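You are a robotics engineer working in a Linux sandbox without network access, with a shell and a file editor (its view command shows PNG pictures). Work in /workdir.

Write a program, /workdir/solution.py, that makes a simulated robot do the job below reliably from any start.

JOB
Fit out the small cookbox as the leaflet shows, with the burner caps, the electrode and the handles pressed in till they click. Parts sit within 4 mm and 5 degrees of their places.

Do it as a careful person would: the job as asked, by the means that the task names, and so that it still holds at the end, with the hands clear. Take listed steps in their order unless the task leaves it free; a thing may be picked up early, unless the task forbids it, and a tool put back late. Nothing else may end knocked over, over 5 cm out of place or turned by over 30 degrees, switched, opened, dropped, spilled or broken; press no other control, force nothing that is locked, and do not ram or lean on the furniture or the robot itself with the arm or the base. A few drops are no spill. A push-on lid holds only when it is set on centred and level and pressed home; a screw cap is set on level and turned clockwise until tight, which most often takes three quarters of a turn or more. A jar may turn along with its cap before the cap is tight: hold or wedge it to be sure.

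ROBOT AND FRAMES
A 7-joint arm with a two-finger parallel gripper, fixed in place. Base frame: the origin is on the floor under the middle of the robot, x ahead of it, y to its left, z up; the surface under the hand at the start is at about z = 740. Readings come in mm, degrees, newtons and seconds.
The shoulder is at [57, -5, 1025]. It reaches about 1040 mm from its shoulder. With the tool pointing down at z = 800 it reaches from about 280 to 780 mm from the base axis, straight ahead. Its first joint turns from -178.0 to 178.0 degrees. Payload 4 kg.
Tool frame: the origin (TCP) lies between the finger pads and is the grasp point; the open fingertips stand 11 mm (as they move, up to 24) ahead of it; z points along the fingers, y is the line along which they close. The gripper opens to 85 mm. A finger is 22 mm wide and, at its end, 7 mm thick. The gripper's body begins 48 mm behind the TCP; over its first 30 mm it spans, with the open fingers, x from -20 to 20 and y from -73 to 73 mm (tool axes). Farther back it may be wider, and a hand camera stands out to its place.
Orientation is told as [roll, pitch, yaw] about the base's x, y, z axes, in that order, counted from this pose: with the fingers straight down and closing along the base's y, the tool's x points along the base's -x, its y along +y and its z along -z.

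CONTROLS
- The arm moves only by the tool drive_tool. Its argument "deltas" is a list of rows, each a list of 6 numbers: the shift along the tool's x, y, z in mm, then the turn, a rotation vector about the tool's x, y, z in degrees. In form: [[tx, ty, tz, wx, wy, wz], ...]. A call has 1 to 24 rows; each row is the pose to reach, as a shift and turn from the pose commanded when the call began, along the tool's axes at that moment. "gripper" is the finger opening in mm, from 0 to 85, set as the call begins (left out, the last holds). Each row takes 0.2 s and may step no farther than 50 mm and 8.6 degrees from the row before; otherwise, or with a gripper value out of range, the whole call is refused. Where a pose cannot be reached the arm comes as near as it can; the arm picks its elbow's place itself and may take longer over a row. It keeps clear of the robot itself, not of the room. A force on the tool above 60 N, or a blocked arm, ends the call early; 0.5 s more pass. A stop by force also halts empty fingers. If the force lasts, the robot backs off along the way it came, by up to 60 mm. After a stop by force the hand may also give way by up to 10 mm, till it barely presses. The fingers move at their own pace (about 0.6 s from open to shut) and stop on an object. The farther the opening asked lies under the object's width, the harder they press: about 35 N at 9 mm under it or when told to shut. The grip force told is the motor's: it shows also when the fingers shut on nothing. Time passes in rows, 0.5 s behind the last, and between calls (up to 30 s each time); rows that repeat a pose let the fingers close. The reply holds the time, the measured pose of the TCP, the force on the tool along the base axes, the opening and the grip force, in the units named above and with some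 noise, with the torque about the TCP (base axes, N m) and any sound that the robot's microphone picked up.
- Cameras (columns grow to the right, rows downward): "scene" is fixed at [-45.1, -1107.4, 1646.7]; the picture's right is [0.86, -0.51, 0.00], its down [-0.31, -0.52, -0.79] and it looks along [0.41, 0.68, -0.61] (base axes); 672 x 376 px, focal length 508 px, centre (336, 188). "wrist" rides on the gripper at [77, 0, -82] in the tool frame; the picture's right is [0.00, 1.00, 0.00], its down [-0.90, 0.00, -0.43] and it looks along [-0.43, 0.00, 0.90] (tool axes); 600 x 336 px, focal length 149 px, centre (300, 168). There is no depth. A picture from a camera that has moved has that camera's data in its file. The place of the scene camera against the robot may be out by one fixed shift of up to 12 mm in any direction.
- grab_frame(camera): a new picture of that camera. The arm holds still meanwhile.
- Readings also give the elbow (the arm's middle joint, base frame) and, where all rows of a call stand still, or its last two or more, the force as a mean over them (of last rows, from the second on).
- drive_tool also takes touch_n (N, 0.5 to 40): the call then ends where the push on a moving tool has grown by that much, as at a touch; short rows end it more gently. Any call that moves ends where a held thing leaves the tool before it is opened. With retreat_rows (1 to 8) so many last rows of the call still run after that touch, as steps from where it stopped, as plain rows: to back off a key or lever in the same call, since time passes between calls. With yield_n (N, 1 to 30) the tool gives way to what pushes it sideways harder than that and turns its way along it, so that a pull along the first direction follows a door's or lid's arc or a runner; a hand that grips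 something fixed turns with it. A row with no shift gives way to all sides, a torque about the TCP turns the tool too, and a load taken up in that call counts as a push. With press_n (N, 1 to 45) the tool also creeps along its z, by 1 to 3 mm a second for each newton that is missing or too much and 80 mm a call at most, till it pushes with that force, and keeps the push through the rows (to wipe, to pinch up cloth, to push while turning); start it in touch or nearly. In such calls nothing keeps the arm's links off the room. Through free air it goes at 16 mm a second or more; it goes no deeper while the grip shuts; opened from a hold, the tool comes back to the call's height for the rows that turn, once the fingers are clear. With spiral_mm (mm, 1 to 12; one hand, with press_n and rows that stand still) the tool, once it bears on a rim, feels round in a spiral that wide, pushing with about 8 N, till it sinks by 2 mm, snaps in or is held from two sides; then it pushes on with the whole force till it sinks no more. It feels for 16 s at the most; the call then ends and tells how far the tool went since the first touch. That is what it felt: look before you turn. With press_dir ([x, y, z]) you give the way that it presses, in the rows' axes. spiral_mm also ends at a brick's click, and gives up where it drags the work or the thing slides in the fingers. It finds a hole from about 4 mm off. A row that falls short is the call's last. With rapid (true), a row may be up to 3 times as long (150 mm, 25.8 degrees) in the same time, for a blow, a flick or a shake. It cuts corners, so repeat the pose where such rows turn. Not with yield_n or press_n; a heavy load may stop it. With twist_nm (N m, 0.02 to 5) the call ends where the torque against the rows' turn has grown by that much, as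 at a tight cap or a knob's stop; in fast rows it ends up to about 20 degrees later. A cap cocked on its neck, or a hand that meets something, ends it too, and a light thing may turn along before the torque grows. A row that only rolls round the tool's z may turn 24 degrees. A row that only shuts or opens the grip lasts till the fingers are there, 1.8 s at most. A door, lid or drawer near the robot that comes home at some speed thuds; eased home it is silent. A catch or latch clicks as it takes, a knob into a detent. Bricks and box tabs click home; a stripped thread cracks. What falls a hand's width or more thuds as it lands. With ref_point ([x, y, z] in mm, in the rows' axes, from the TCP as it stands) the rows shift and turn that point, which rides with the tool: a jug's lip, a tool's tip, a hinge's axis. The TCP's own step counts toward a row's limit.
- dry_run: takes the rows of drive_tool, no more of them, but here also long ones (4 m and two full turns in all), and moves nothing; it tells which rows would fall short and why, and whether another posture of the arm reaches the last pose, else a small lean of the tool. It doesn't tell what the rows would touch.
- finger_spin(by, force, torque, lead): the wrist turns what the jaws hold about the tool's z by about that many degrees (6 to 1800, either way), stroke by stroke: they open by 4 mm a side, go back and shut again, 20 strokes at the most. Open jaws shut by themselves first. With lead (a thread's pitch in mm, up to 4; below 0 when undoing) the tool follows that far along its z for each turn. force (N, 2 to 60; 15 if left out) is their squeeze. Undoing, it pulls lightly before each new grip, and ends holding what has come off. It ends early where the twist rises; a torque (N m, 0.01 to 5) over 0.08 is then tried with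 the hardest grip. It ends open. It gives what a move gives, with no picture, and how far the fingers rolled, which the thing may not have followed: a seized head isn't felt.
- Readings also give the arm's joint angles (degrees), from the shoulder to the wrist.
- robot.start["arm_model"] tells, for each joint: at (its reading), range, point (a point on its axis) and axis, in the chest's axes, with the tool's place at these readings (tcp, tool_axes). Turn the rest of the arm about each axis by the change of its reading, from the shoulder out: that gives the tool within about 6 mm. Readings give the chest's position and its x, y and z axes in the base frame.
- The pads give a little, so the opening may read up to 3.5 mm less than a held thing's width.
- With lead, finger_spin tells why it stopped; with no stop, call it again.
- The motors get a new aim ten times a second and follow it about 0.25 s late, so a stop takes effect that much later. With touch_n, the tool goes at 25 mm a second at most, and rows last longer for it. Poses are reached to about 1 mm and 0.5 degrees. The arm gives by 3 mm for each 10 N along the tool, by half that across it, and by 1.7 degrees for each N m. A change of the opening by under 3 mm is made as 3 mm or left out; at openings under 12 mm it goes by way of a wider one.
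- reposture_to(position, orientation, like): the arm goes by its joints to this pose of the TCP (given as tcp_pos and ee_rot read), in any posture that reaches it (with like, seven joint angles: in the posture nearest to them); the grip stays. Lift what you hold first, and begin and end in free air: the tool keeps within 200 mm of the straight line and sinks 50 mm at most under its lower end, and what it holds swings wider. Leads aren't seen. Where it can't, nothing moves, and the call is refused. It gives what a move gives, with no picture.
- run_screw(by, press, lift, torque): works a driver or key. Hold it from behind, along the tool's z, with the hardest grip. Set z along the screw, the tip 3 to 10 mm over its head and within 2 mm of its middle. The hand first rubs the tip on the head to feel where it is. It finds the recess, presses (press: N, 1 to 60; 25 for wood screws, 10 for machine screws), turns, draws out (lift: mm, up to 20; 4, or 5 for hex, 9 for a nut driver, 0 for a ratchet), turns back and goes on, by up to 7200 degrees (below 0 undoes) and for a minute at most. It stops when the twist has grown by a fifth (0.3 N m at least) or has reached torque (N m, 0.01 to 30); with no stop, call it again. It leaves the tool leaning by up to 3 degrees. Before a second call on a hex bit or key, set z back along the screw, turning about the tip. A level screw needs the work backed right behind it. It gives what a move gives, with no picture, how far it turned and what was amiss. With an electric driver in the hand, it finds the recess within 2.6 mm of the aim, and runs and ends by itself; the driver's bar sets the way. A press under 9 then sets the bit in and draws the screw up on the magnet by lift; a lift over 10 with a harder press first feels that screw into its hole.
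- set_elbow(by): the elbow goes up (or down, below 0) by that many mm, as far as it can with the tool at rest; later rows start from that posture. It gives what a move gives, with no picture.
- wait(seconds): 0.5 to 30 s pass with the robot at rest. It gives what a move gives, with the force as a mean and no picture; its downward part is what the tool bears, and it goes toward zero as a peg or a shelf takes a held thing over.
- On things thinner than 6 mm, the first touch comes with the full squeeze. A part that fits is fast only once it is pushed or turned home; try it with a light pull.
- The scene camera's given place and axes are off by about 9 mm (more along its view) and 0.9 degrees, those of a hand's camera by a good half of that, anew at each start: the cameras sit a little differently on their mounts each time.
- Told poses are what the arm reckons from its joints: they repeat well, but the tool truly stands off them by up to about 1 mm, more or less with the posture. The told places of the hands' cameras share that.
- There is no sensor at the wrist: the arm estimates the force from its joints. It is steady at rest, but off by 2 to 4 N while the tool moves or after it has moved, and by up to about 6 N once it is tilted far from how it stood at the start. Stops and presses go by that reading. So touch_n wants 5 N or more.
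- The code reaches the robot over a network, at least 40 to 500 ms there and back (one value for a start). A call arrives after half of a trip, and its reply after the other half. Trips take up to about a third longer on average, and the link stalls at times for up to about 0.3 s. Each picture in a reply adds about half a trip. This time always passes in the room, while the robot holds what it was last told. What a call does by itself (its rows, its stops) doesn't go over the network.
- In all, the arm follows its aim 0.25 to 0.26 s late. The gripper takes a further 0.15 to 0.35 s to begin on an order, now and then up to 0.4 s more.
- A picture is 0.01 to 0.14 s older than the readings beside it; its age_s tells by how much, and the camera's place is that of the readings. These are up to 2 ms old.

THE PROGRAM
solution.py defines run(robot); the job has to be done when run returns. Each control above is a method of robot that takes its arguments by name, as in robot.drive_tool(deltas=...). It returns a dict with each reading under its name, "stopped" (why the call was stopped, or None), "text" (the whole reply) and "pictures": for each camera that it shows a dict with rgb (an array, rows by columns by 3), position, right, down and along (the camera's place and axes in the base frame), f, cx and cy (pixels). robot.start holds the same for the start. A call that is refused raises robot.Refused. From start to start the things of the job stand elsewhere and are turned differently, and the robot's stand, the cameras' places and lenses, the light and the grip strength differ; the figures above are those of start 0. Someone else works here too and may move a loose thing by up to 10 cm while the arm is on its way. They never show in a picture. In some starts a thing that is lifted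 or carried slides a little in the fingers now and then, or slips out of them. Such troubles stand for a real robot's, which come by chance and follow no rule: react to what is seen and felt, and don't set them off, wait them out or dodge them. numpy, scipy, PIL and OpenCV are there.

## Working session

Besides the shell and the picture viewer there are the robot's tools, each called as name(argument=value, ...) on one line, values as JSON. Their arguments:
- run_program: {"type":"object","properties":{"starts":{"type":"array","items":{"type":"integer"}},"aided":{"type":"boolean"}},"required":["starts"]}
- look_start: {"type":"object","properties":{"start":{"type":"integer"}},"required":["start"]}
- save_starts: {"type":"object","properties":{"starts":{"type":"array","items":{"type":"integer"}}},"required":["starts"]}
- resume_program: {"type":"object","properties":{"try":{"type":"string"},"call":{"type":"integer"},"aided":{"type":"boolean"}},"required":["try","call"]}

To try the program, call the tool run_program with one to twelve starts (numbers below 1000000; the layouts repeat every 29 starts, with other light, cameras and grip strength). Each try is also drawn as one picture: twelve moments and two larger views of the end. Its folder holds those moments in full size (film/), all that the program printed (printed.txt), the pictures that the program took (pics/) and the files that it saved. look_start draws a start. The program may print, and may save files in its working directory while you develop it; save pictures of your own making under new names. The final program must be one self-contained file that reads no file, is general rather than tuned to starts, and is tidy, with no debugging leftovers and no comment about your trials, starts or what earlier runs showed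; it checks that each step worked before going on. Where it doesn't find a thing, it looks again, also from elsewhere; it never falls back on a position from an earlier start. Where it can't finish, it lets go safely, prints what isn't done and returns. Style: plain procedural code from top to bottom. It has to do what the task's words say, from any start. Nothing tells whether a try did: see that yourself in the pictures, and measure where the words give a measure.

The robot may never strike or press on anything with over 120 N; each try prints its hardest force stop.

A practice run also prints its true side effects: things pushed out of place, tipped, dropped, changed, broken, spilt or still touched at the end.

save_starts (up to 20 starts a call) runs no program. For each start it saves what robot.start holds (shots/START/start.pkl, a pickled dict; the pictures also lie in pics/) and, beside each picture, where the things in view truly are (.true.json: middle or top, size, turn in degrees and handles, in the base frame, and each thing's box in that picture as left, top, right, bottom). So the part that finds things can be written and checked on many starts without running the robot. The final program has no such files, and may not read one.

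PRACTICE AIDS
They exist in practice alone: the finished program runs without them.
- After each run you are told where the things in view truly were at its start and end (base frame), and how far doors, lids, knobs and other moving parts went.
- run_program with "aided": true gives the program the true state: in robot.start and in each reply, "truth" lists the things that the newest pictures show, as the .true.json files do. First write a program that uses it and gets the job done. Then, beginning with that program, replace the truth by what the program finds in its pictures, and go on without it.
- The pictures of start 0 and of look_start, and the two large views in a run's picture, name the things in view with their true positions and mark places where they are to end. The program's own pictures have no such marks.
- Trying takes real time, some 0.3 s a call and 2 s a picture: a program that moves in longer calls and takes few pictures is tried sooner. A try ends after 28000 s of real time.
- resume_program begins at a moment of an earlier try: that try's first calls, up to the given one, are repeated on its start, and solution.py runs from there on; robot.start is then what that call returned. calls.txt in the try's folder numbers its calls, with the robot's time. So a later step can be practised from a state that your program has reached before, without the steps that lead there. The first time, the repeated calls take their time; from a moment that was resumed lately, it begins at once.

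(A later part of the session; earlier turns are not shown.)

```bash
cd /workdir && cat src/d_find.py src/e_parts.py
```

```text
def calibrate_on_fingers(views):
    """Finds how the camera sits on its mount from the open fingers, which stay put in all these views."""
    still = SimpleNamespace(**vars(views[0]))
    offsets = [between(inv(still.tool) @ still.told, inv(view.tool) @ view.told) for view in views]
    S.camera = nudged(inv(still.tool) @ still.told, np.mean(offsets, axis=0))
    still.told, still.clear = S.camera, np.ones_like(still.clear)
    still.rgb = np.percentile([view.rgb for view in views], 80, axis=0).astype(np.float32)
    pads = SimpleNamespace(shape=pads_shape(still.gap), pose=np.eye(4))
    links = SimpleNamespace(shape=make_shape(hand_shape(round(still.gap)).solids[3:9:5]), pose=np.eye(4))
    S.mount, S.mount_certainty = np.eye(4), np.diag(1 / np.square([5, 5, 6, 0.5, 0.5, 0.5]))
    scan(pads, [still], around(pads.pose, S.camera, x=(14, 2), y=(14, 2), z=(24, 3)), [links])
    scan(pads, [still], around(pads.pose, S.camera, x=(3, 1), y=(3, 1), z=(4, 1)), [links])
    S.mount, pads.pose = inv(pads.pose @ S.camera) @ S.camera, np.eye(4)
    return fit(pads, [still], [1e-4] * 6, (3, 2, 1.5, 1.5), [links], trust=4)


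# ---------------------------------------------------------------- finding things

def tints(rgb):
    """How much colours look like each material (0: not, 1: fully), judged against the table's colour."""
    red, light, blue = np.moveaxis(np.log((np.maximum(rgb, 0) + 8) / (S.table_colour + 8)), -1, 0)
    red, blue = red - light, blue - light
    shares = {"black": (-light - 0.35) / 0.55,
              "grey": np.minimum((blue - 0.02) / 0.06, (-light - 0.2) / 0.25),
              "steel": np.minimum((blue - 0.02) / 0.06, (light + 1.1) / 0.3),
              "white": np.minimum(blue / 0.09, (light + 0.6) / 0.3),
              "copper": (red + 0.3 * np.minimum(blue, 0) - 0.07) / 0.12,
              "brass": (-blue - red - 0.1) / 0.2,
              "wood": np.minimum((red - blue * np.clip(0.3 + 2.5 * light, 0.3, 0.8)) / 0.08, (0.7 - red + blue) / 0.1),
              "paper": (blue - 0.02) / 0.07,
              "card": (-blue - 0.14) / 0.07}
    shares["glossy"] = np.maximum(shares["black"], np.minimum(shares["steel"], 0.8))
    return {name: np.clip(share, -0.4, 1.4).astype(np.float32) for name, share in shares.items()}


def disc(radius):
    return cv2.getStructuringElement(cv2.MORPH_ELLIPSE, (2 * radius + 1, 2 * radius + 1))


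def on_plan(pose, points):
    """Column and row of points on the map of the table."""
    return (apply(inv(S.frame) @ pose, points) - PLAN[0, 0])[..., 1::-1] / CELL


def shell():
    """The cookbox as a plain solid, which is all that matters for things outside it."""
    return SimpleNamespace(shape=SHELL, pose=S.box.pose)


def in_box(pose):
    """Whether a place lies in the cookbox or on top of it."""
    x, y, z = abs(inv(S.box.pose) @ pose)[:3, 3]
    return x < 110 and y < (168 if z > 60 else 140)


def neighbours(thing):
    """The things that may hide this one."""
    near = [other for other in S.things if other is not thing
            and norm(other.pose[:3, 3] - thing.pose[:3, 3]) < other.shape.radius + thing.shape.radius + 30]
    return near + [S.box if in_box(thing.pose) else shell()]


def apart(one, other):
    """The width of the gap between two things."""
    points, others = (apply(thing.pose, thing.shape.skin[::4]) for thing in (one, other))
    return norm(points[:, None] - others, axis=2).min()


def overhead(views, height, farthest=700):
    """The map of the table at some height, as each cell's three best views show it, and where it is seen."""
    points = apply(S.frame, PLAN + [0, 0, height])
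    coarse = points[1::2, 1::2].reshape(-1, 3)
    weights = np.zeros((len(views) + 2, len(coarse)))
    for view, weight in zip(views, weights):
        ways = view.told[:3, 3] - coarse
        weight += ways[:, 2] / (ways * ways).sum(1)
        weight[weight < 1 / farthest] = 0
        weight[weight > 0] *= in_sight(view, coarse[weight > 0], [shell()])
    order = np.argsort(-weights, axis=0)[:3]
    weights = np.take_along_axis(weights, order, 0)
    order = np.where(weights[0] > 0, np.where(weights > 0.45 * weights[0], order, order[0]), -1)
    order = order.reshape(3, len(points) // 2, -1).repeat(2, 1).repeat(2, 2)
    colours = np.full((3, *points.shape), S.table_colour, np.float32)
    for k, view in enumerate(views):
        cells = np.nonzero(order == k)
        colours[cells] = sample(view.rgb, project(view, points[cells[1:]]))
    return colours, order[0] >= 0


def map_table(views):
    """Notes where the table top extends, and where tall things stand on it behind the cookbox."""
    colours = cv2.blur(overhead(views, 0)[0].mean(0), (3, 3))
    distant = cv2.blur(overhead(views, 0, 1500)[0].mean(0), (3, 3))
    x, y = PLAN[..., 0], PLAN[..., 1]
    along_x, along_y = (norm(step, axis=2) for step in np.gradient(np.log(colours + 8) @ CONTRAST, axis=(0, 1)))
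    front = x[(np.percentile(along_x, 35, axis=1) * (x[:, 0] < -130) * (x[:, 0] > -400)).argmax(), 0]
    ends = np.percentile(along_y[(x[:, 0] > front) & (x[:, 0] < 100)], 20, axis=0)
    right, left = (y[0, (ends * (side * y[0] > 450)).argmax()] for side in (-1, 1))
    S.inland = np.float32(np.min([x - front, y - right, left - y], axis=0))
    S.top = np.uint8(S.inland > 0)
    tall = np.zeros_like(S.top)
    for tint, size, margin in (tints(colours)["paper"], 33, 13), (tints(distant)["card"], 17, 25):
        patches = cv2.morphologyEx(np.uint8((tint > 0.5) & (x > 120)), cv2.MORPH_CLOSE, disc(2)) & S.top
        tall |= cv2.dilate(cv2.morphologyEx(patches, cv2.MORPH_OPEN, np.ones((size, size))), np.ones((3, margin)))
    depth = CELL * np.cumsum(np.maximum.accumulate(tall), axis=0, dtype=float)
    S.tall = np.where((y < right - 40) | (y > left + 40), 900, np.minimum(3 * depth, 270))


def best_matches(tint, free, room, shape, rest, count):
    """Spots in some room on the table where the top view of a shape covers a tint and has none around it."""
    size = int(shape.radius / CELL) + 6
    if shape.radius < 30:       # strips along walls and edges are no small parts
        tint = tint - np.max([cv2.morphologyEx(tint, cv2.MORPH_OPEN, np.ones(bar)) for bar in ((1, 25), (25, 1))], 0).clip(0)
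    layers = np.float32([tint * free, free])
    best, best_yaw = np.zeros(tint.shape), np.zeros(tint.shape)
    for yaw in np.linspace(0, 180, int(shape.radius / 6) * 2 if shape.radius > 30 else 1, endpoint=False):
        inside = np.zeros((2 * size + 1, 2 * size + 1), np.float32)
        for solid in shape.solids:
            paint(inside, apply(turn(z=yaw) @ rest, solid)[:, 1::-1] / CELL + size, 1)
        rim = cv2.dilate(inside, disc(4)) - inside
        (fill, shown), (spill, beside) = ([cv2.filter2D(layer, -1, part / part.sum()) for layer in layers]
                                          for part in (inside, rim))
        score = (fill - shown * spill / (beside + 0.01)) * np.minimum(1.5 * beside, 1) * room
        best_yaw[score > best], best = yaw, np.maximum(score, best)
    spots = []
    while len(spots) < count and best.max() > 0.2:
        cell = np.unravel_index(best.argmax(), best.shape)
        spots.append(S.frame @ shift(*PLAN[cell]) @ turn(z=best_yaw[cell]))
        paint(best, on_plan(spots[-1] @ rest, shape.corners), 0, 3)
    return spots


def view_worth(thing, view):
    """The share of a thing that a view shows, over its distance in dm."""
    skin = apply(thing.pose, thing.shape.skin[::len(thing.shape.skin) // 60 + 1])
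    others = [other for other in neighbours(thing) if other.shape.radius > 150]
    return (100 * in_sight(view, skin, others) / norm(skin - view.told[:3, 3], axis=1)).mean()


def best_views(thing, views, least=0.11):
    worth = np.array([view_worth(thing, view) for view in views])
    return [views[k] for k in np.argsort(-worth)[:4] if worth[k] > least]


def colour_share(thing, views):
    """How well the colour of its kind fills a thing's outline."""
    colour, others = KINDS[thing.kind].colour, neighbours(thing)
    core = np.concatenate([solid.mean(0) + share * (solid - solid.mean(0))
                           for solid in thing.shape.solids for share in (0.2, 0.45, 0.7)])
    core, shares = apply(thing.pose, core), [0]
    for view in views:
        shares += list(tints(sample(view.rgb, project(view, core[in_sight(view, core, others)])))[colour])
    return np.clip(shares, 0, 1).mean()


def gleam(thing, views):
    """How well the upper side of a white thing stands out from its surroundings; its flanks mirror the table."""
    body = thing.shape.solids[0]
    core, shares = apply(thing.pose, body * [0.65, 0.65, 0.9]), []
    top = core[core[:, 2] > np.percentile(core[:, 2], 75) - 0.1]
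    for view in views:
        seen = in_sight(view, top, neighbours(thing))
        if seen.mean() > 0.5:
            inside = sample(view.rgb, project(view, top[seen]))
            outside = sample(view.rgb, cv2.convexHull(np.float32(project(view, apply(thing.pose, 1.7 * body)))))
            own, other = (np.log(rgb + 8) @ [[0, 0], [0, -13], [6, 13]] for rgb in (inside, outside[:, 0]))
            lead = np.percentile(own, 60, axis=0) - np.percentile(other, 75, axis=0)      # lighter, or bluer
            shares.append(np.clip([lead.max(), np.median(tints(inside)["white"])], 0, 1).prod())
    return np.mean(shares or [0])


def refit(thing, views, rise=None, tilt=0.05):
    """Fits a thing that lies about right, and scores how well the views bear it out."""
    spread = (5, 5, rise or KINDS[thing.kind].rise, tilt, tilt, 5)
    support = fit(thing, views, spread, (3, 2, 1.5), neighbours(thing))
    colour = (gleam if thing.kind == "electrode" else colour_share)(thing, views)
    toppled = 1.15 if thing.kind == "handle" else 0.88      # where a handle's tab meets its grip, no edge shows
    thing.score = support * colour / KINDS[thing.kind].sure * (1 if thing.pose[2, 2] > 0.5 else toppled)
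    thing.score *= inland(thing.pose, [0, 0, 0]) > -5
    return thing


def settle(kind, spot, views):
    """The thing near this spot on the table, in whichever of its rests the views bear out best."""
    rise, swivel, rests = KINDS[kind].rise, min(20, 350 / SHAPES[kind].radius), KINDS[kind].rests
    ranges = dict(x=(15, 3), y=(9, 3), z=(rise, 4.5), yaw=(swivel, swivel / 2))
    if "rack" in kind:
        ranges, rests = dict(x=(54, 3), y=(4, 2)), [shift(y=y) @ rest for y in range(-30, 31, 10) for rest in rests]
        spot = spot @ turn(z=-wrapped(4 * lean_and_yaw(inv(S.frame) @ spot)[1]) / 4)
    tries = [make_thing(kind, spot @ shift(z=rise) @ rest) for rest in rests]
    views = best_views(tries[0], views)
    for thing in tries:
        scan(thing, views, around(thing.pose, spot, **ranges), neighbours(thing), outline="rack" not in kind)
    return best_of(refit(thing, views) for thing in [*tries, make_thing(kind, spot @ rests[0])])


def rules_out(thing, kind):
    """Whether a thing is seen too well for one of some kind to be in its place; any dark edge may pass for a handle."""
    return thing.score > (0.45 if kind == "handle" else 0.7)


def update_things(views):
    """Checks the loose things that the views show well, and looks in them for those that are missing."""
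    maps = cache(lambda height: overhead(views, height))
    for kind, facts in KINDS.items():
        found = [thing for thing in loose(kind) if not in_box(thing.pose) and (kind in LEAFLET or thing.score < 1)
                 and best_views(thing, views, 0.3) and len(best_views(thing, views)) > 1]
        S.things = without(S.things, found)
        for thing, score in [(thing, thing.score) for thing in found]:
            if refit(thing, best_views(thing, views), 0.02).score > 0.65:
                thing.score = max(thing.score, min(score, 0.99))
        count = facts.count - sum(thing.kind == kind for thing in S.things)
        if sum(thing.score > 1 for thing in found) < count:
            colours, seen = maps(facts.height)
            free = np.uint8(seen)
            for thing in S.things:
                if rules_out(thing, kind) and ("rack" not in thing.kind or "rack" in kind):
                    paint(free, on_plan(thing.pose, thing.shape.corners), 0, 0 if "rack" in kind else 2)
            room = S.top & cv2.erode(np.uint8(S.tall == 0), disc(3 + facts.height // 2))
            for thing in S.mistaken:
                if thing.kind == kind:
                    paint(room, on_plan(thing.pose, 0.3 * thing.shape.corners), 0, 5)
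            tint = np.average(np.sort(tints(colours)[facts.colour], axis=0), 0, (2, 2, 1))
            for spot in best_matches(tint, free, room, SHAPES[kind], facts.rests[0], count + min(len(views), 7)):
                if sum(thing.score > (1 if kind in LEAFLET else 1.4) for thing in distinct(found)) < count:
                    found.append(settle(kind, spot, views))
        S.things += [thing for thing in distinct(found)[:count] if thing.score > 0.35]


def distinct(things):
    """These things on the table, the best first, without those that take up the room of a better one or of the cookbox."""
    kept = []
    for thing in sorted(things, key=lambda thing: -thing.score):
        points = apply(thing.pose, 0.7 * thing.shape.skin[::5])
        inside = np.zeros(len(points), bool)
        for other in kept + [other for other in S.things if rules_out(other, thing.kind) and "rack" not in other.kind + thing.kind
                             and other.score * other.shape.radius > 0.8 * thing.score * thing.shape.radius]:
            inside |= (abs(apply(inv(other.pose), points)) < other.shape.corners.max(0) + [1, 1, 10]).all(1)
        sunk = (abs(apply(inv(S.box.pose @ shift(z=52)) @ thing.pose, thing.shape.skin)) < (106, 137, 38)).all(1)
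        if inside.mean() < 0.3 and sunk.mean() < (0.3 if thing.kind in LEAFLET else 0.01):
            kept.append(thing)
    return kept


def slot_roll(part, views):
    """By how much a burner or the tube is rolled further than its pose has it, going by its slots and the burner's tab."""
    rolls, along, others = np.arange(-180, 180, 5 if part.kind == "burner" else 90), np.arange(-42, 42, 0.75), neighbours(part)
    normals = np.c_[0 * rolls, -np.sin(np.radians(rolls)), np.cos(np.radians(rolls))]
    points = apply(part.pose, (9 if part.kind == "burner" else 7) * normals[:, None] + np.outer(along, [1, 0, 0]))
    waves = np.exp(2j * np.pi * np.outer(along, 1 / np.arange(4.4, 6.6, 0.1)))
    merit = np.zeros(len(rolls))
    for view in views:
        facing = (unit(view.told[:3, 3] - points) * (normals @ part.pose[:3, :3].T)[:, None]).sum(2)
        weights = np.maximum(facing - 0.2, 0) * in_sight(view, points.reshape(-1, 3), others).reshape(facing.shape)
        light = np.log(sample(view.rgb, project(view, points)).mean(2) + 8)
        merit += abs((weights * (light - cv2.blur(light, (9, 1)))) @ waves).max(1) - 0.018 * weights.sum(1)
    if part.kind == "burner":
        tab = SimpleNamespace(shape=make_shape(part.shape.solids[-1:]), pose=part.pose)
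        poses = around(part.pose, part.pose, x=(2, 2), y=(3, 1), z=(3, 1), roll=(180, 5))
        edges = edge_merit(tab, views, poses, others, reach=1).reshape(len(rolls) + 1, -1).max(1)[:-1]
        merit = np.tanh(merit) + merit / 15 + 10 * edges / (edges.max() + 5)
    return rolls[merit.argmax()]


def hole_end(cap, views):
    """Above 0 where the views show a cap's hole in the end that its pose has for the top."""
    votes = 0
    for view, end in product(views, (1, -1)):
        points = apply(cap.pose, np.r_[ring(0, 0, 1, 9.2 * end), ring(0, 0, 5, 9.2 * end)])
        facing = unit(view.told[:3, 3] - points[0]) @ cap.pose[:3, 2] * end
        if facing > 0.3 and in_sight(view, points, neighbours(cap)).mean() > 0.9:
            middle, rim = np.median(np.log(sample(view.rgb, project(view, points))[:, 0] + 8).reshape(2, -1), axis=1)
            votes += end * facing * np.clip(rim - middle - 0.25, -0.25, 0.5)
    return votes


def turn_to_match(part, views):
    """Among the poses that give a part much the same outline, the one that its details bear out."""
    if part.kind in ("burner", "tube"):
        part.pose = part.pose @ turn(x=slot_roll(part, views))
        refit(part, views, 2, 1 if part.kind == "burner" else 0.05)
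    turns = {"burner": [turn(z=180)], "electrode": [turn(y=180)] if part.pose[2, 2] < 0.8 else [],
             "handle": [shift(z=5.5) @ turn(x=roll) @ shift(z=-5.5) for roll in (90, 180, 270)]}.get(part.kind, [])
    part = likeliest(part, [realign(make_thing(part.kind, part.pose @ way), views, 1) for way in turns])
    if (part.kind == "grate" and part.pose[2, 2] < 0) or (part.kind == "cap" and hole_end(part, views) > 0):
        part.pose = part.pose @ turn(y=180)
    if part.kind in ("cap", "electrode"):
        part.pose = part.pose @ turn(z=-np.degrees(np.arctan2(*part.pose[2, :2])))
    return part


def realign(thing, views, tilt=0.05):
    """Refits a thing, and tries it further along its own axes, where repeated edges may have misled the fit."""
    refit(thing, views, 1 if tilt > 1 else None, tilt)
    length, width, _ = np.ptp(thing.shape.corners, axis=0)
    for ranges in dict(x=(3, 1), y=(min(0.62 * width, 28), 1)), dict(x=(length / (3 if width > 40 else 8), 1), y=(3, 1)):
        trial = make_thing(thing.kind, thing.pose)
        scan(trial, views, around(thing.pose, thing.pose, **ranges), neighbours(thing))
        if refit(trial, views, 1 if tilt > 1 else None, tilt).score > thing.score:
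            thing.pose, thing.score = trial.pose, trial.score
    return thing


def polished(kind, pose, views, spreads=(4, 3, 2, 1.5, 1), count=600):
    """A part fitted from a pose that may be tilted any way and be off by about the first of these spreads."""
    thing = make_thing(kind, pose)
    others = neighbours(thing)
    for reach, part in (2.5, spreads[:-2]), (1.5, spreads[-2:]):
        breed(thing, [thing.pose], lambda poses: edge_merit(thing, views, poses, others, reach=reach), part, count)
    return refit(refit(thing, views, 3, 6), views, 3, 6)


def steadiness(part):
    """1 where a part bears on something all around its middle; less where it would fall, or reaches into something."""
    points, sunk = apply(part.pose, part.shape.skin), max(-footing(part), 2.5)
    room = np.maximum(clearance(shift(), points[:, None]), 0)
    feet = cv2.convexHull(np.float32(points[room < room.min() + 2 + part.shape.radius / 40, :2]))
    overhang = -min(cv2.pointPolygonTest(feet, part.pose[:2, 3].tolist(), True), 0)
    fixed = np.concatenate([apply(inv(part.pose) @ thing.pose, thing.shape.skin) for thing in [S.box, *seated()]])
    fixed = fixed[(abs(fixed) < part.shape.corners.max(0)).all(1)]
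    for planes in part.shape.planes:
        sunk = -(fixed @ planes[:, :3].T + planes[:, 3]).max(1).min(initial=-sunk)
    return np.clip(1.35 - sunk / 10 - room.min() / 20 - overhang / part.shape.radius, 0.4, 1)


def likeliest(part, rivals):
    """The fit of a part that is borne out best and would stay put; a rival has to be clearly better."""
    return max([part, *rivals], key=lambda thing: thing.score * steadiness(thing) * (1.06 if thing is part else 1))


def footing(part):
    """How far a part's lowest point lies over the table, or over the floor of the cookbox."""
    lowest = min(apply(part.pose, part.shape.corners), key=lambda corner: corner[2])
    return lowest[2] - S.frame[2, 3] - (15 if in_box(part.pose) and in_box(shift(*lowest)) else 0.3)


def at_rest(part, views):
    """The part fitted in each of its ways to rest on a level surface, about where it lies."""
    yaw = np.degrees(np.arctan2(part.pose[1, 0], part.pose[0, 0]))
    for rest in KINDS[part.kind].rests:
        thing = make_thing(part.kind, shift(*part.pose[:3, 3]) @ turn(z=yaw) @ turn(*rotvec(rest)))
        thing.pose = shift(z=-footing(thing) * (footing(thing) < 12)) @ thing.pose
        swivel = min(20, 350 / part.shape.radius)
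        scan(thing, views, around(thing.pose, x=(12, 2), y=(12, 2), z=(3, 3), yaw=(swivel, swivel)), neighbours(thing))
        yield refit(refit(thing, views, 2), views, 2)


def changes(view, before):
    """A map of where a view of the cookbox differs from an earlier one from the same place."""
    pixels = (np.float32(project(seen, apply(seen.box, oblong(-100, 100, -100, 100, 50)))) for seen in (before, view))
    old = cv2.warpPerspective(before.rgb, cv2.getPerspectiveTransform(*pixels), view.clear.shape[::-1])
    new, old = (np.log(cv2.GaussianBlur(rgb, (0, 0), 0.7) + 10) @ CONTRAST for rgb in (view.rgb, old))
    old += np.median(new - old, axis=(0, 1))
    return np.tanh(5 * norm(new - np.clip(new, cv2.erode(old, disc(1)), cv2.dilate(old, disc(1))), axis=2))


def hunt(kind, views, cues, place):
    """The best guess at a part that may lie any way near a place, from maps of where each view hints at it."""
    map_heights()
    corner = shift(*place[:2] - 200, S.frame[2, 3]) @ np.diag([5, 5, 5, 1])
    cells = apply(corner, np.moveaxis(np.mgrid[:81, :81, :30], 0, -1))
    space, free = np.full(cells.shape[:3], -0.6), clearance(shift(z=3), cells[..., None, :]) > 0
    free &= sample(S.top, on_plan(shift(), cells), cv2.INTER_NEAREST) > 0
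    free &= in_box(shift(*place)) | (abs(apply(inv(S.box.pose), cells))[..., :2] > (110, 140)).any(-1)
    seen = np.array([in_sight(view, cells[free], [S.box, *S.things]) for view in views])
    hints = np.array([np.log(0.05 + 2 * sample(cue, project(view, cells[free]))) for view, cue in zip(views, cues)])
    space[free] = np.maximum((hints * seen).sum(0) / (seen.sum(0) + 1.5), -0.3) * np.where(seen.sum(0) > 1, 1, 0.3)
    best, rough, shape = make_thing(kind, shift(*place)), make_thing(kind, None), SHAPES[kind]
    core = 0.9 * S.random.choice(shape.skin, 150)

    def filling(poses):
        return map_coordinates(space, apply(inv(corner) @ poses, core).T, order=1, cval=-0.6).mean(0)

    for _ in range(4):
        chance = np.maximum(space.ravel(), 0.001) ** 4
        poses = np.array([shift(*spot) @ turn(z=S.random.uniform(0, 360)) @ turn(*rotvec(S.random.choice(KINDS[kind].rests)))
                          for spot in S.random.choice(cells.reshape(-1, 3), 3000, p=chance / chance.sum())])
        breed(rough, poses, lambda poses: filling(poses) - poses[:, 2, 3] / 500,
              np.geomspace(2 + shape.radius / 10, 1.5, 14), 2000)
        level = rough.pose @ turn(x=np.degrees(np.arctan2(-rough.pose[2, 1], rough.pose[2, 2])))
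        poses = [rough.pose @ turn(x=roll) for roll in (0, 180)]
        poses += [level @ turn(z=yaw) @ turn(x=roll) for yaw in range(0, LEAFLET[kind][1], 180) for roll in range(0, 360, 45)]
        tries = [polished(kind, pose, views, (3, 2, 1.5, 1), 200) for pose in poses if filling(pose) > filling(rough.pose) - 0.25]
        tries = sorted(tries, key=lambda thing: -thing.score)[:3]
        tries = [realign(best_of([thing, polished(kind, thing.pose, views)]), views, 3) for thing in tries]
        for thing in tries:
            thing.score *= np.clip(0.7 + 2 * filling(thing.pose), 0, 1.1) * steadiness(thing)
        best = best_of([best, *tries])
        if best.score > 1.35:
            break
        tried = (abs(apply(inv(rough.pose), cells)) < shape.corners.max(0) + 6).all(-1)
        space[tried & (space > 0)] *= min(best_of(tries).score, 0.8)
    return best


def study(part, views):
    """Refines the pose and the score of a part from close views."""
    known, S.things = S.things, without(S.things, [part])
    map_heights()
    seen, slant = realign(make_thing(part.kind, part.pose), views, 3 if in_box(part.pose) else 0.05), 200 / part.shape.radius
    propped = clearance(shift(z=2) @ seen.pose, part.shape.skin, 25) < 6
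    if propped:
        tilted = polished(part.kind, seen.pose, views)
        if norm(between(seen.pose, tilted.pose)[3:5]) > slant or in_box(part.pose):
            seen = likeliest(seen, [tilted])
    if seen.score * steadiness(seen) < 1.3 or in_box(part.pose):
        seen = likeliest(seen, at_rest(seen, views))
    seen = turn_to_match(seen, views)
    for _ in range(16 if propped and seen.score * steadiness(seen) < 1.3 else 0):
        trial = make_thing(part.kind, nudged(seen.pose, S.random.normal(0, (1.5, 1.5, 4, slant, slant, slant / 2))))
        seen = likeliest(seen, [refit(refit(trial, views, 3, 3), views, 3, 3)])
    seen = turn_to_match(seen, views)
    lean = lean_and_yaw(seen.pose)[0]
    if part.kind in CLICKING and norm(lean) < 9:      # so small a lean hardly shows on a small part
        upright = refit(make_thing(part.kind, nudged(seen.pose, np.r_[0, 0, 0, -lean])), views, 1, 0.01)
        seen = upright if upright.score > 0.8 * seen.score else seen
    lowered = refit(make_thing(part.kind, shift(z=-footing(seen)) @ seen.pose), views, 0.02)
    if footing(seen) < 2 or (footing(seen) < 8 and lowered.score > 0.9 * seen.score * steadiness(seen)):
        seen = lowered
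    part.pose, part.score, S.things = seen.pose, seen.score * steadiness(seen), known
    return part
```

```bash
cd /workdir && cat src/f_plan.py
```

```text
# ---------------------------------------------------------------- keeping clear

MARGINS = np.float32([0, 1, 2, 4, 6, 10, 16, 25])


def map_heights(*left_out):
    """Maps how high things stand on the table, by the mm, once for each margin around them."""
    heights = np.float32(np.where(S.tall > 0, S.tall, -99)).repeat(CELL, 0).repeat(CELL, 1)
    for thing in [S.box, *without(S.things, left_out)]:
        pose = shift(*-PLAN[0, 0]) @ inv(S.frame) @ thing.pose
        for solid, planes in zip(thing.shape.solids, thing.shape.planes):
            corners = np.clip(apply(pose, solid)[:, :2], 0, np.subtract(heights.shape, 2)).astype(int)
            (x0, y0), (x1, y1) = corners.min(0), corners.max(0) + 2
            cells = np.moveaxis(np.mgrid[x0:x1, y0:y1, :1][..., 0], 0, -1)
            enter, leave = crossing(planes, apply(inv(pose), cells), pose[2, :3])
            heights[x0:x1, y0:y1] = np.maximum(heights[x0:x1, y0:y1], np.where(enter < leave, leave, -99))
    layers = [heights]
    for step in np.diff(MARGINS):
        layers.append(cv2.dilate(layers[-1], disc(int(step))))
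    S.heights = np.reshape(layers, (len(layers), -1))


def clearance(poses, points, bonus=0):
    """The room that is left around some points, at each pose; bonus adds to their room over the table."""
    x, y, z = np.moveaxis(apply(shift(*-PLAN[0, 0]) @ inv(S.frame) @ np.asarray(poses), points), -1, 0)
    rows, columns = np.multiply(PLAN.shape[:2], CELL)
    cells = np.clip(x + 0.5, 0, rows - 1).astype(int) * columns + np.clip(y + 0.5, 0, columns - 1).astype(int)
    room = np.where(z < 0.3, -1, np.minimum(z + bonus, MARGINS[-1]))
    near = z < S.heights[-1, cells] + MARGINS[-1]
    room[near] = np.minimum(room[near], np.minimum(z[near] - S.heights[:, cells[near]], MARGINS[:, None]).max(0))
    return room.min(-1)


def inland(pose, points):
    """How far inside the table's edge these points all lie."""
    return sample(S.inland, on_plan(pose, points)).min()


def moving_skin(gap):
    """Points on the hand and on what it holds, in the tool frame."""
    skin = hand_shape(round(gap)).skin
    return np.r_[skin, apply(S.in_hand, S.held.shape.skin)] if S.held else skin


def within_reach(pose):
    """The pose leaned outward as far as the wrist demands, and moved level as far as the arm's length demands."""
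    axis = np.cross(unit((pose[:3, 3] - S.shoulder) * [1, 1, 0]), [0, 0, 1])
    leaned = np.array([nudged(pose, np.r_[0, 0, 0, axis * lean]) for lean in (0, 1, 2, 3, 5, 7, 10, 14, 20)])
    pose = leaned[(posture(leaned)[1] < 114).argmax()]
    wrist = apply(pose, [0, 0, -HAND]) - S.shoulder
    limits = np.sqrt(np.maximum(np.square([256, 723]) - wrist[2] ** 2, 0))
    return shift(*unit(wrist[:2]) * np.clip(norm(wrist[:2]), *limits) - wrist[:2]) @ pose


def route(start, goal, skin):
    """The lowest way up, across and down to a goal that keeps clear of everything, or None."""
    least = min(4, *clearance([start, goal], skin)) - 0.1
    for height in np.arange(min(start[2, 3], goal[2, 3]), S.frame[2, 3] + 400, 15):
        up, over = (shift(z=max(0, height - pose[2, 3])) @ pose for pose in (start, goal))
        rise, cross, sink = ([within_reach(pose) for pose in poses]
                             for poses in (line(start, up, 25), [up, *swing(up, over)], line(over, goal, 25)))
        if (clearance(cross[len(cross) // 2], skin) >= 16 and clearance(cross, skin).min() >= 16
                and clearance(rise + sink, skin).min() >= least):
            poses = [start, *rise, *cross, *sink, goal]
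            return [pose for last, pose in zip(poses, poses[1:]) if abs(pose - last).max() > 1e-3]
    return None


def untangle():
    """Brings the arm back to its usual posture, high over the table."""
    angle = bearing(S.tool[:3, 3])[0]
    high = shift(*S.shoulder) @ turn(z=angle) @ shift(440) @ turn(z=180) @ DOWN
    move(within_reach(shift(z=high[2, 3] - S.aim[2, 3]) @ S.aim))
    try:
        read(S.robot.reposture_to(position=high[:3, 3].tolist(), orientation=[0, 0, float(wrapped(angle + 180))],
                                  like=[float(angle), 20, 0, 88, 0, 72, 0]))
    except S.robot.Refused:
        print("The arm could not go back to its usual posture.")


def travel(goal, gap=None):
    """Goes to a pose in free air, setting the fingers once they have room. True if it got there with all that it held."""
    fingers, skin = {}, moving_skin(S.gap)
    if gap is not None:
        fingers, skin = {"gripper": float(gap)}, np.r_[skin, moving_skin(gap)]
        if abs(gap - S.gap) > 2 and clearance(S.tool, skin) < 5:
            move(within_reach(way_out(S.aim, skin, slant=False)[-1]))
    for attempt in range(3):
        joints = np.array(S.reply["joint angles"])
        if joints[[1, 5]].min() < -10 or (attempt == 2 and abs(joints).max() > 172):
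            untangle()
        poses = route(S.aim, goal, skin)
        if poses is None or dropped():
            return False
        if drive(poses or [goal], **fingers):
            return not dropped()
    return False


def dropped():
    return S.held is not None and S.gap < max(S.held_gap - 4, S.held_gap / 3)


def way_out(tool, skin, slant=True):
    """Poses that lead up from a tight spot into free air; with slant, they begin along the finger pads."""
    closing = tool[:3, 1]
    first = unit([0, 0, 1] - closing * closing[2]) if slant else np.array([0, 0, 1])
    poses = [shift(*first * rise) @ tool for rise in (0, 1.5, 3, 5, 7, 10, 14)]
    higher = [shift(*first * 18 + [0, 0, rise]) @ tool for rise in range(0, 180, 5)]
    room = np.minimum(clearance(higher, skin), 7)
    return poses + higher[:room.argmax() + 1]


# ---------------------------------------------------------------- choosing grips and moves

# Ways to take hold of a part: the frame in which the fingers come down and close along y, the width
# there, how deep they go, the places along x, the steepest pitch, and a handicap.
HOLDS = {
    "burner": [(shift(-10) @ turn(x=roll), 17.5, depth, (-30, -15, 0, 15, 35), 45, handicap)
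               for roll in range(0, 360, 10) for depth, handicap in ((7.5, 0), (4, 2))],
    "cap": [(turn(z=yaw) @ turn(y=tip) @ shift(x), 16, 5.5, (0,), 58, abs(x) / 2)
            for yaw in range(0, 180, 15) for tip in (0, 180) for x in (-5, 0, 5)]
    + [(turn(z=yaw) @ turn(x=90) @ turn(z=across), width, 5, (0,), 20, 0)
       for yaw in range(0, 360, 15) for across, width in ((0, 17.5), (90, 16))],
    "tube": [(turn(x=90 * k), 12 + 2 * (k % 2), 5 - k % 2, range(-48, 49, 16), 58, 0) for k in range(4)]
    + [(turn(x=90 * k) @ shift(z=3) @ turn(x=roll), 13 + 2 * (k % 2), 8 - abs(roll) / 4.5 - k % 2, (-32, 0, 32), 32, abs(roll) / 7)
       for k in range(4) for roll in (10, -10, 20, -20)],
    "electrode": [(turn(z=yaw) @ shift(x), 14, 6.5, (0,), 58, abs(x) / 2) for yaw in range(0, 180, 15) for x in (-6, 0, 6)]
    + [(turn(z=yaw), 14, -0.5, (0,), 10, 1.5) for yaw in range(0, 180, 15)]
    + [(turn(z=yaw) @ turn(y=90), 14, 4.5, (-6, 0, 8), 20, 0) for yaw in range(0, 360, 15)],
    "tent": [(shift(), 44, 11.6, range(-60, 61, 15), 20, 0), (shift(), 44, 11.6, (-15, 0, 15), 45, 3),
             (turn(x=180), 44, 2, range(-45, 46, 15), 20, 0)]
    + [(shift(0, s * 19.1, -4.5) @ turn(x=-s * 148), 6.4, 11, (-20, 0, 20), 45, 1) for s in (1, -1)],
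    "grate": [(shift(y=y), 30.6, 3.7, range(-30, 31, 15), 10, abs(y) / 15) for y in (-25.6, 0, 25.6)],
    "handle": [(shift(), 20, -6.7, range(-30, 31, 15), 58, 0), (shift(), 20, -9.5, (0,), 0, 5),
               (turn(x=180), 20, 12, range(-30, 31, 15), 58, 0)]
    + [(shift(z=12) @ turn(x=roll), 20 + abs(roll) / 8, 5.3, range(-30, 31, 15), 32, abs(roll) / 6) for roll in (10, -10, 20, -20)]
    + [(turn(x=roll), 34, depth, range(-20, 21, 10), 58, 8 - depth) for roll in (90, -90) for depth in (8, 4.5)]
    + [(shift(z=5.5) @ turn(x=roll), 22.5, 7, (-38, 38), 0, 2) for roll in (90, -90)]}

# The same for sliding a part over the table: by a bar of a grate, else with the fingertips pressed on it.
SLIDES = {
    "tube": [(turn(z=90), 40, -7, (-8, 0, 8), 20, 0)],
    "tent": [(shift(x, s * 13, 8.8) @ turn(x=s * lean) @ shift(y=s * 6.5) @ turn(z=90), 60, 4.5, (0,), 0, (lean + abs(x)) / 18)
             for s in (1, -1) for x in (-15, 0, 15) for lean in (0, 12, 24, 36)]
    + [(shift(), 0, -12.3, range(-80, 81, 20), 45, 3)],
    "grate": [(shift(y=y) @ turn(x=roll), 5, 3 - abs(roll) / 5, range(-80, 81, 20), 32, (roll / 10) ** 2)
              for y in 25.6 * np.arange(-2.5, 3) for roll in (-16, -8, 0, 8, 16)],
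    "handle": [(shift(z=5.5) @ turn(x=roll) @ turn(z=90), 40, -10, (-8, 0, 8), 20, 0) for roll in (90, -90)]}

# How else a part may be put down to be taken anew, besides the way in which it belongs.
PERCHES = {
    "burner": [shift(z=13) @ turn(x=roll) for roll in (0, 20, -20)] + [shift(z=82.5) @ turn(y=-90)],
    "cap": [shift(z=-2) @ ON_SIDE @ turn(z=spin) for spin in range(0, 360, 90)],
    "tube": [shift(z=58.5) @ turn(y=pitch) for pitch in (90, -90)],
    "tent": [shift(z=97) @ turn(y=pitch) for pitch in (90, -90)],
    "handle": [shift(z=45) @ turn(y=pitch) for pitch in (90, -90)]}


@cache
def grips(kind, sliding=False):
    """All grips on a kind of part: the tool's pose in the part's frame, the width and a cost."""
    rows = []
    for frame, width, depth, places, steepest, handicap in (SLIDES if sliding else HOLDS)[kind]:
        for x, flip, pitch in product(places, (0, 180), (0, 10, -10, 20, -20, 32, -32, 45, -45, 58, -58)):
            if abs(pitch) <= steepest:
                corner = 11 * abs(np.sin(np.radians(pitch))) + 4.5 * np.cos(np.radians(pitch))
                tool = frame @ shift(x, 0, corner - depth) @ turn(z=flip) @ turn(y=pitch) @ DOWN
                rows.append((tool @ shift(z=4.5 - fingertip(width)), width,
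                             handicap + (x / (60 if sliding else 30)) ** 2 + abs(pitch) / 18))
    return SimpleNamespace(**dict(zip(("tools", "widths", "costs"), map(np.array, zip(*rows)))))


@cache
def closing_skin(width, play):
    """Points on the hand when it is open by some play a side, and on its fingertips once they have closed."""
    closed = hand_shape(width).skin
    return np.r_[hand_shape(width + 2 * play).skin, closed[closed[:, 2] > 0]]


def opening(tool, width, plays=(6, 3)):
    """How cramped the open hand is at a pose, as a cost, and the opening that suits it."""
    best = np.inf, width + 2 * plays[-1]
    for play in plays:
        skin = closing_skin(round(width), play)
        room = clearance(tool, skin, np.maximum(skin[:, 2] + 15, 0))
        if room >= 1:
            best = min(best, (5 / room - 5 / MARGINS[-1] + (plays[0] - play) / 4, width + 2 * play))
        if room > 6:
            break
    return best


def hand_costs(tools, widths, costs, best_only=False, plays=(6, 3)):
    """Adds to each cost what it takes to have the hand at that pose; best_only skips those that can't win."""
    lean = np.degrees(np.arccos(np.clip(-tools[:, 2, 2], -1, 1)))
    costs = np.where(lean < 62, costs + arm_cost(tools) + (lean / 40) ** 2, np.inf)
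    totals = np.full(len(costs), np.inf)
    for k in np.argsort(costs):
        if costs[k] >= (totals.min() if best_only else np.inf):
            break
        totals[k] = costs[k] + opening(tools[k], widths[k], plays)[0]
    return totals


def takes(part):
    """What each grip on a part costs, and the tool's pose for it."""
    table = grips(part.kind)
    tools = part.pose @ table.tools
    return hand_costs(tools, table.widths, table.costs + misgivings(tools)), tools


def misgivings(tools):
    """An extra cost for tool poses like those that have gone wrong."""
    return sum(3 * np.exp(-norm((tools - failed) / [0.4, 0.4, 0.4, 25], axis=(1, 2)) ** 2) for failed in S.failed)


def open_seats(kind):
    taken = [thing.seat[:3, 3] for thing in seated() if thing.kind == kind]
    return [seat for seat in LEAFLET[kind][0] if all(norm(seat[:3, 3] - place) > 10 for place in taken)]


def seatings(kind):
    """What it costs to put a part in an open seat with each grip, and the part's pose there."""
    table, short = grips(kind), shift(z=4 if kind == "handle" else 0)
    usable = -table.tools[:, 2, 2] > (0.9 if kind in ("cap", "electrode") else 0.6)
    usable &= (abs(table.tools[:, 2, 1]) < 0.1) | (kind not in ("tube", "handle"))      # these roll in a slanting grip
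    poses = np.array([S.box.pose @ seat @ turn(z=yaw) for seat in open_seats(kind) for yaw in range(0, 360, LEAFLET[kind][1])])
    costs = np.array([hand_costs(short @ tools, table.widths, np.where(usable, misgivings(tools), np.inf))
                      for tools in poses[:, None] @ table.tools])
    return costs.min(0) - min(costs.min(), 99), poses[costs.argmin(0)]


def free_spots(part, avoid=None):
    """Roomy spots on the table within easy reach, the best first."""
    free = S.top & (S.heights[1].reshape(len(PLAN) * CELL, -1)[::CELL, ::CELL] < 0)
    places = apply(S.frame, PLAN)
    if avoid:
        free &= norm(places - avoid.pose[:3, 3], axis=2) > avoid.shape.radius + 70
    room = np.minimum(CELL * cv2.distanceTransform(free, cv2.DIST_L2, 5), part.shape.radius + 50)
    value = room - (bearing(places)[1] - 480) ** 2 / 1200 - norm(places - part.pose[:3, 3], axis=2) / 25
    spots = []
    for _ in range(8):
        place = places[np.unravel_index(np.where(room > 15, value, -np.inf).argmax(), value.shape)]
        value[norm(places - place, axis=2) < 60] = -np.inf
        spots.append(place)
    return spots


def resting_poses(part, spot, rests):
    """The poses in which a part fits on the table at a spot, with a cost for each."""
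    for rest, yaw in product(rests, range(0, 360, 30)):
        pose = shift(*spot) @ turn(z=yaw + lean_and_yaw(S.frame)[1]) @ rest
        room = clearance(shift(z=2) @ pose, part.shape.skin, 25)
        if room >= 6 and inland(pose, part.shape.corners) > 25:
            yield pose, 10 / room + (rest is not rests[0])


def make_plan(cost, part, grip, tool, goal, purpose):
    """A move: with the tool at that pose, take the part by this grip to the goal, to seat, lay or slide it."""
    table = grips(part.kind, purpose == "slide")
    return SimpleNamespace(cost=cost, part=part, grip=table.tools[grip], width=table.widths[grip], tool=tool, goal=goal,
                           purpose=purpose)


def cost_from(kind, pose, seat_costs):
    """What it costs to take a part from some pose to its seat."""
    return hand_costs(pose @ grips(kind).tools, grips(kind).widths, grips(kind).costs + seat_costs, True).min()


def plans_to_lay(part, seat_costs, avoid=None):
    """Moves that put a part down so that it can go to its seat next, or else comes nearer to upright."""
    table, (costs, tools), plans = grips(part.kind), takes(part), []
    upright, *others = KINDS[part.kind].rests
    rests = [upright, *PERCHES.get(part.kind, ()), *sorted(others, key=lambda rest: rest[2, :3] @ part.pose[2, :3])[-1:]]
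    for rank, spot in enumerate(free_spots(part, avoid) if costs.min() < np.inf else ()):
        for pose, cost in resting_poses(part, spot, rests):
            totals = hand_costs(shift(z=1) @ pose @ table.tools, table.widths, costs + cost + rank / 4, True)
            if totals.min() < np.inf:
                onward = 0 if avoid else cost_from(part.kind, pose, seat_costs)
                if pose[2, 2] > part.pose[2, 2] - 0.1:
                    onward = min(onward, 60 - 20 * pose[2, 2] + 20 * abs(pose[2, 1]))
                plans.append(make_plan(totals.min() + onward + 2, part, totals.argmin(), tools[totals.argmin()], pose, "lay"))
        if rank > 0 and any(plan.cost < 25 for plan in plans):
            break
    return plans


def plans_to_slide(part, seat_costs):
    """Moves that slide a part over the table to where it can be taken."""
    if part.kind not in SLIDES or in_box(part.pose):
        return []
    table, plays, plans = grips(part.kind, True), (4,) if part.kind == "grate" else (0,), []
    tools = part.pose @ table.tools
    costs = hand_costs(tools, table.widths, table.costs + misgivings(tools), plays=plays)
    if cost_from(part.kind, part.pose, 0) > 6:
        seat_costs = np.minimum(seat_costs, 12)
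    for angle in range(0, 360, 18):
        way, room = (S.frame @ turn(z=angle))[:3, 0], clearance(shift(z=2) @ part.pose, part.shape.skin, 25)
        (along, across, _), (x, y, _) = way @ part.pose[:3, :3], apply(table.tools, [0, 0, 20]).T
        firm = np.where(table.widths > 0, y * across < -9, x * along > 0.7 * abs(x))      # push on a slope, pull by the ridge
        pushes = np.where(firm | (part.kind != "tent"), costs, np.inf)
        for length in (7, 14, 22, 32, 45, 60, 80, 100, 120, 140, 160, 180) if pushes.min() < np.inf else ():
            goal, least = shift(*way * length) @ part.pose, min(room, 4)
            room = clearance(shift(z=2) @ goal, part.shape.skin, 25)
            if room < least - 2 * (room > 1) or inland(goal, [0, 0, 0]) < min(inland(part.pose, [0, 0, 0]) - 0.5, 25):
                break
            onward = cost_from(part.kind, goal, seat_costs)
            totals = hand_costs(goal @ table.tools, table.widths, pushes + 2 * onward, True, plays)
            cost = totals.min() / 2 + 4 + length / 100 + 4 / max(room, 1)
            plans.append(make_plan(cost, part, totals.argmin(), tools[totals.argmin()], goal, "slide"))
    return plans


def loose(kind=None):
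    return [thing for thing in S.things if thing.seat is None and thing.kind in ([kind] if kind else LEAFLET)]


def seated():
    return [thing for thing in S.things if thing.seat is not None]


def next_move(kind):
    """The best move toward seating one more part of a kind, or None. What lies loose in the cookbox goes first."""
    plans = [SimpleNamespace(cost=np.inf)]
    parts = [part for part in loose(kind) if in_box(part.pose)] or loose(kind)
    if not parts:
        return None
    map_heights(*parts)
    seat_costs, seats = seatings(kind)
    for part in parts:
        map_heights(part)
        costs, tools = takes(part)
        grip = (costs + seat_costs).argmin()
        plans.append(make_plan(costs[grip] + seat_costs[grip], part, grip, tools[grip], seats[grip], "seat"))
    for part in parts:
        if min(plan.cost for plan in plans) > 7:
            map_heights(part)
            plans += plans_to_lay(part, seat_costs) + plans_to_slide(part, seat_costs)
    for part in parts:
        for other in without(loose(), [part]):
            if min(plan.cost for plan in plans) == np.inf and apart(part, other) < 40:
                map_heights(other)
                plans += plans_to_lay(other, None, part)
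    best = min(plans, key=lambda plan: plan.cost)
    return best if best.cost < np.inf else None
```

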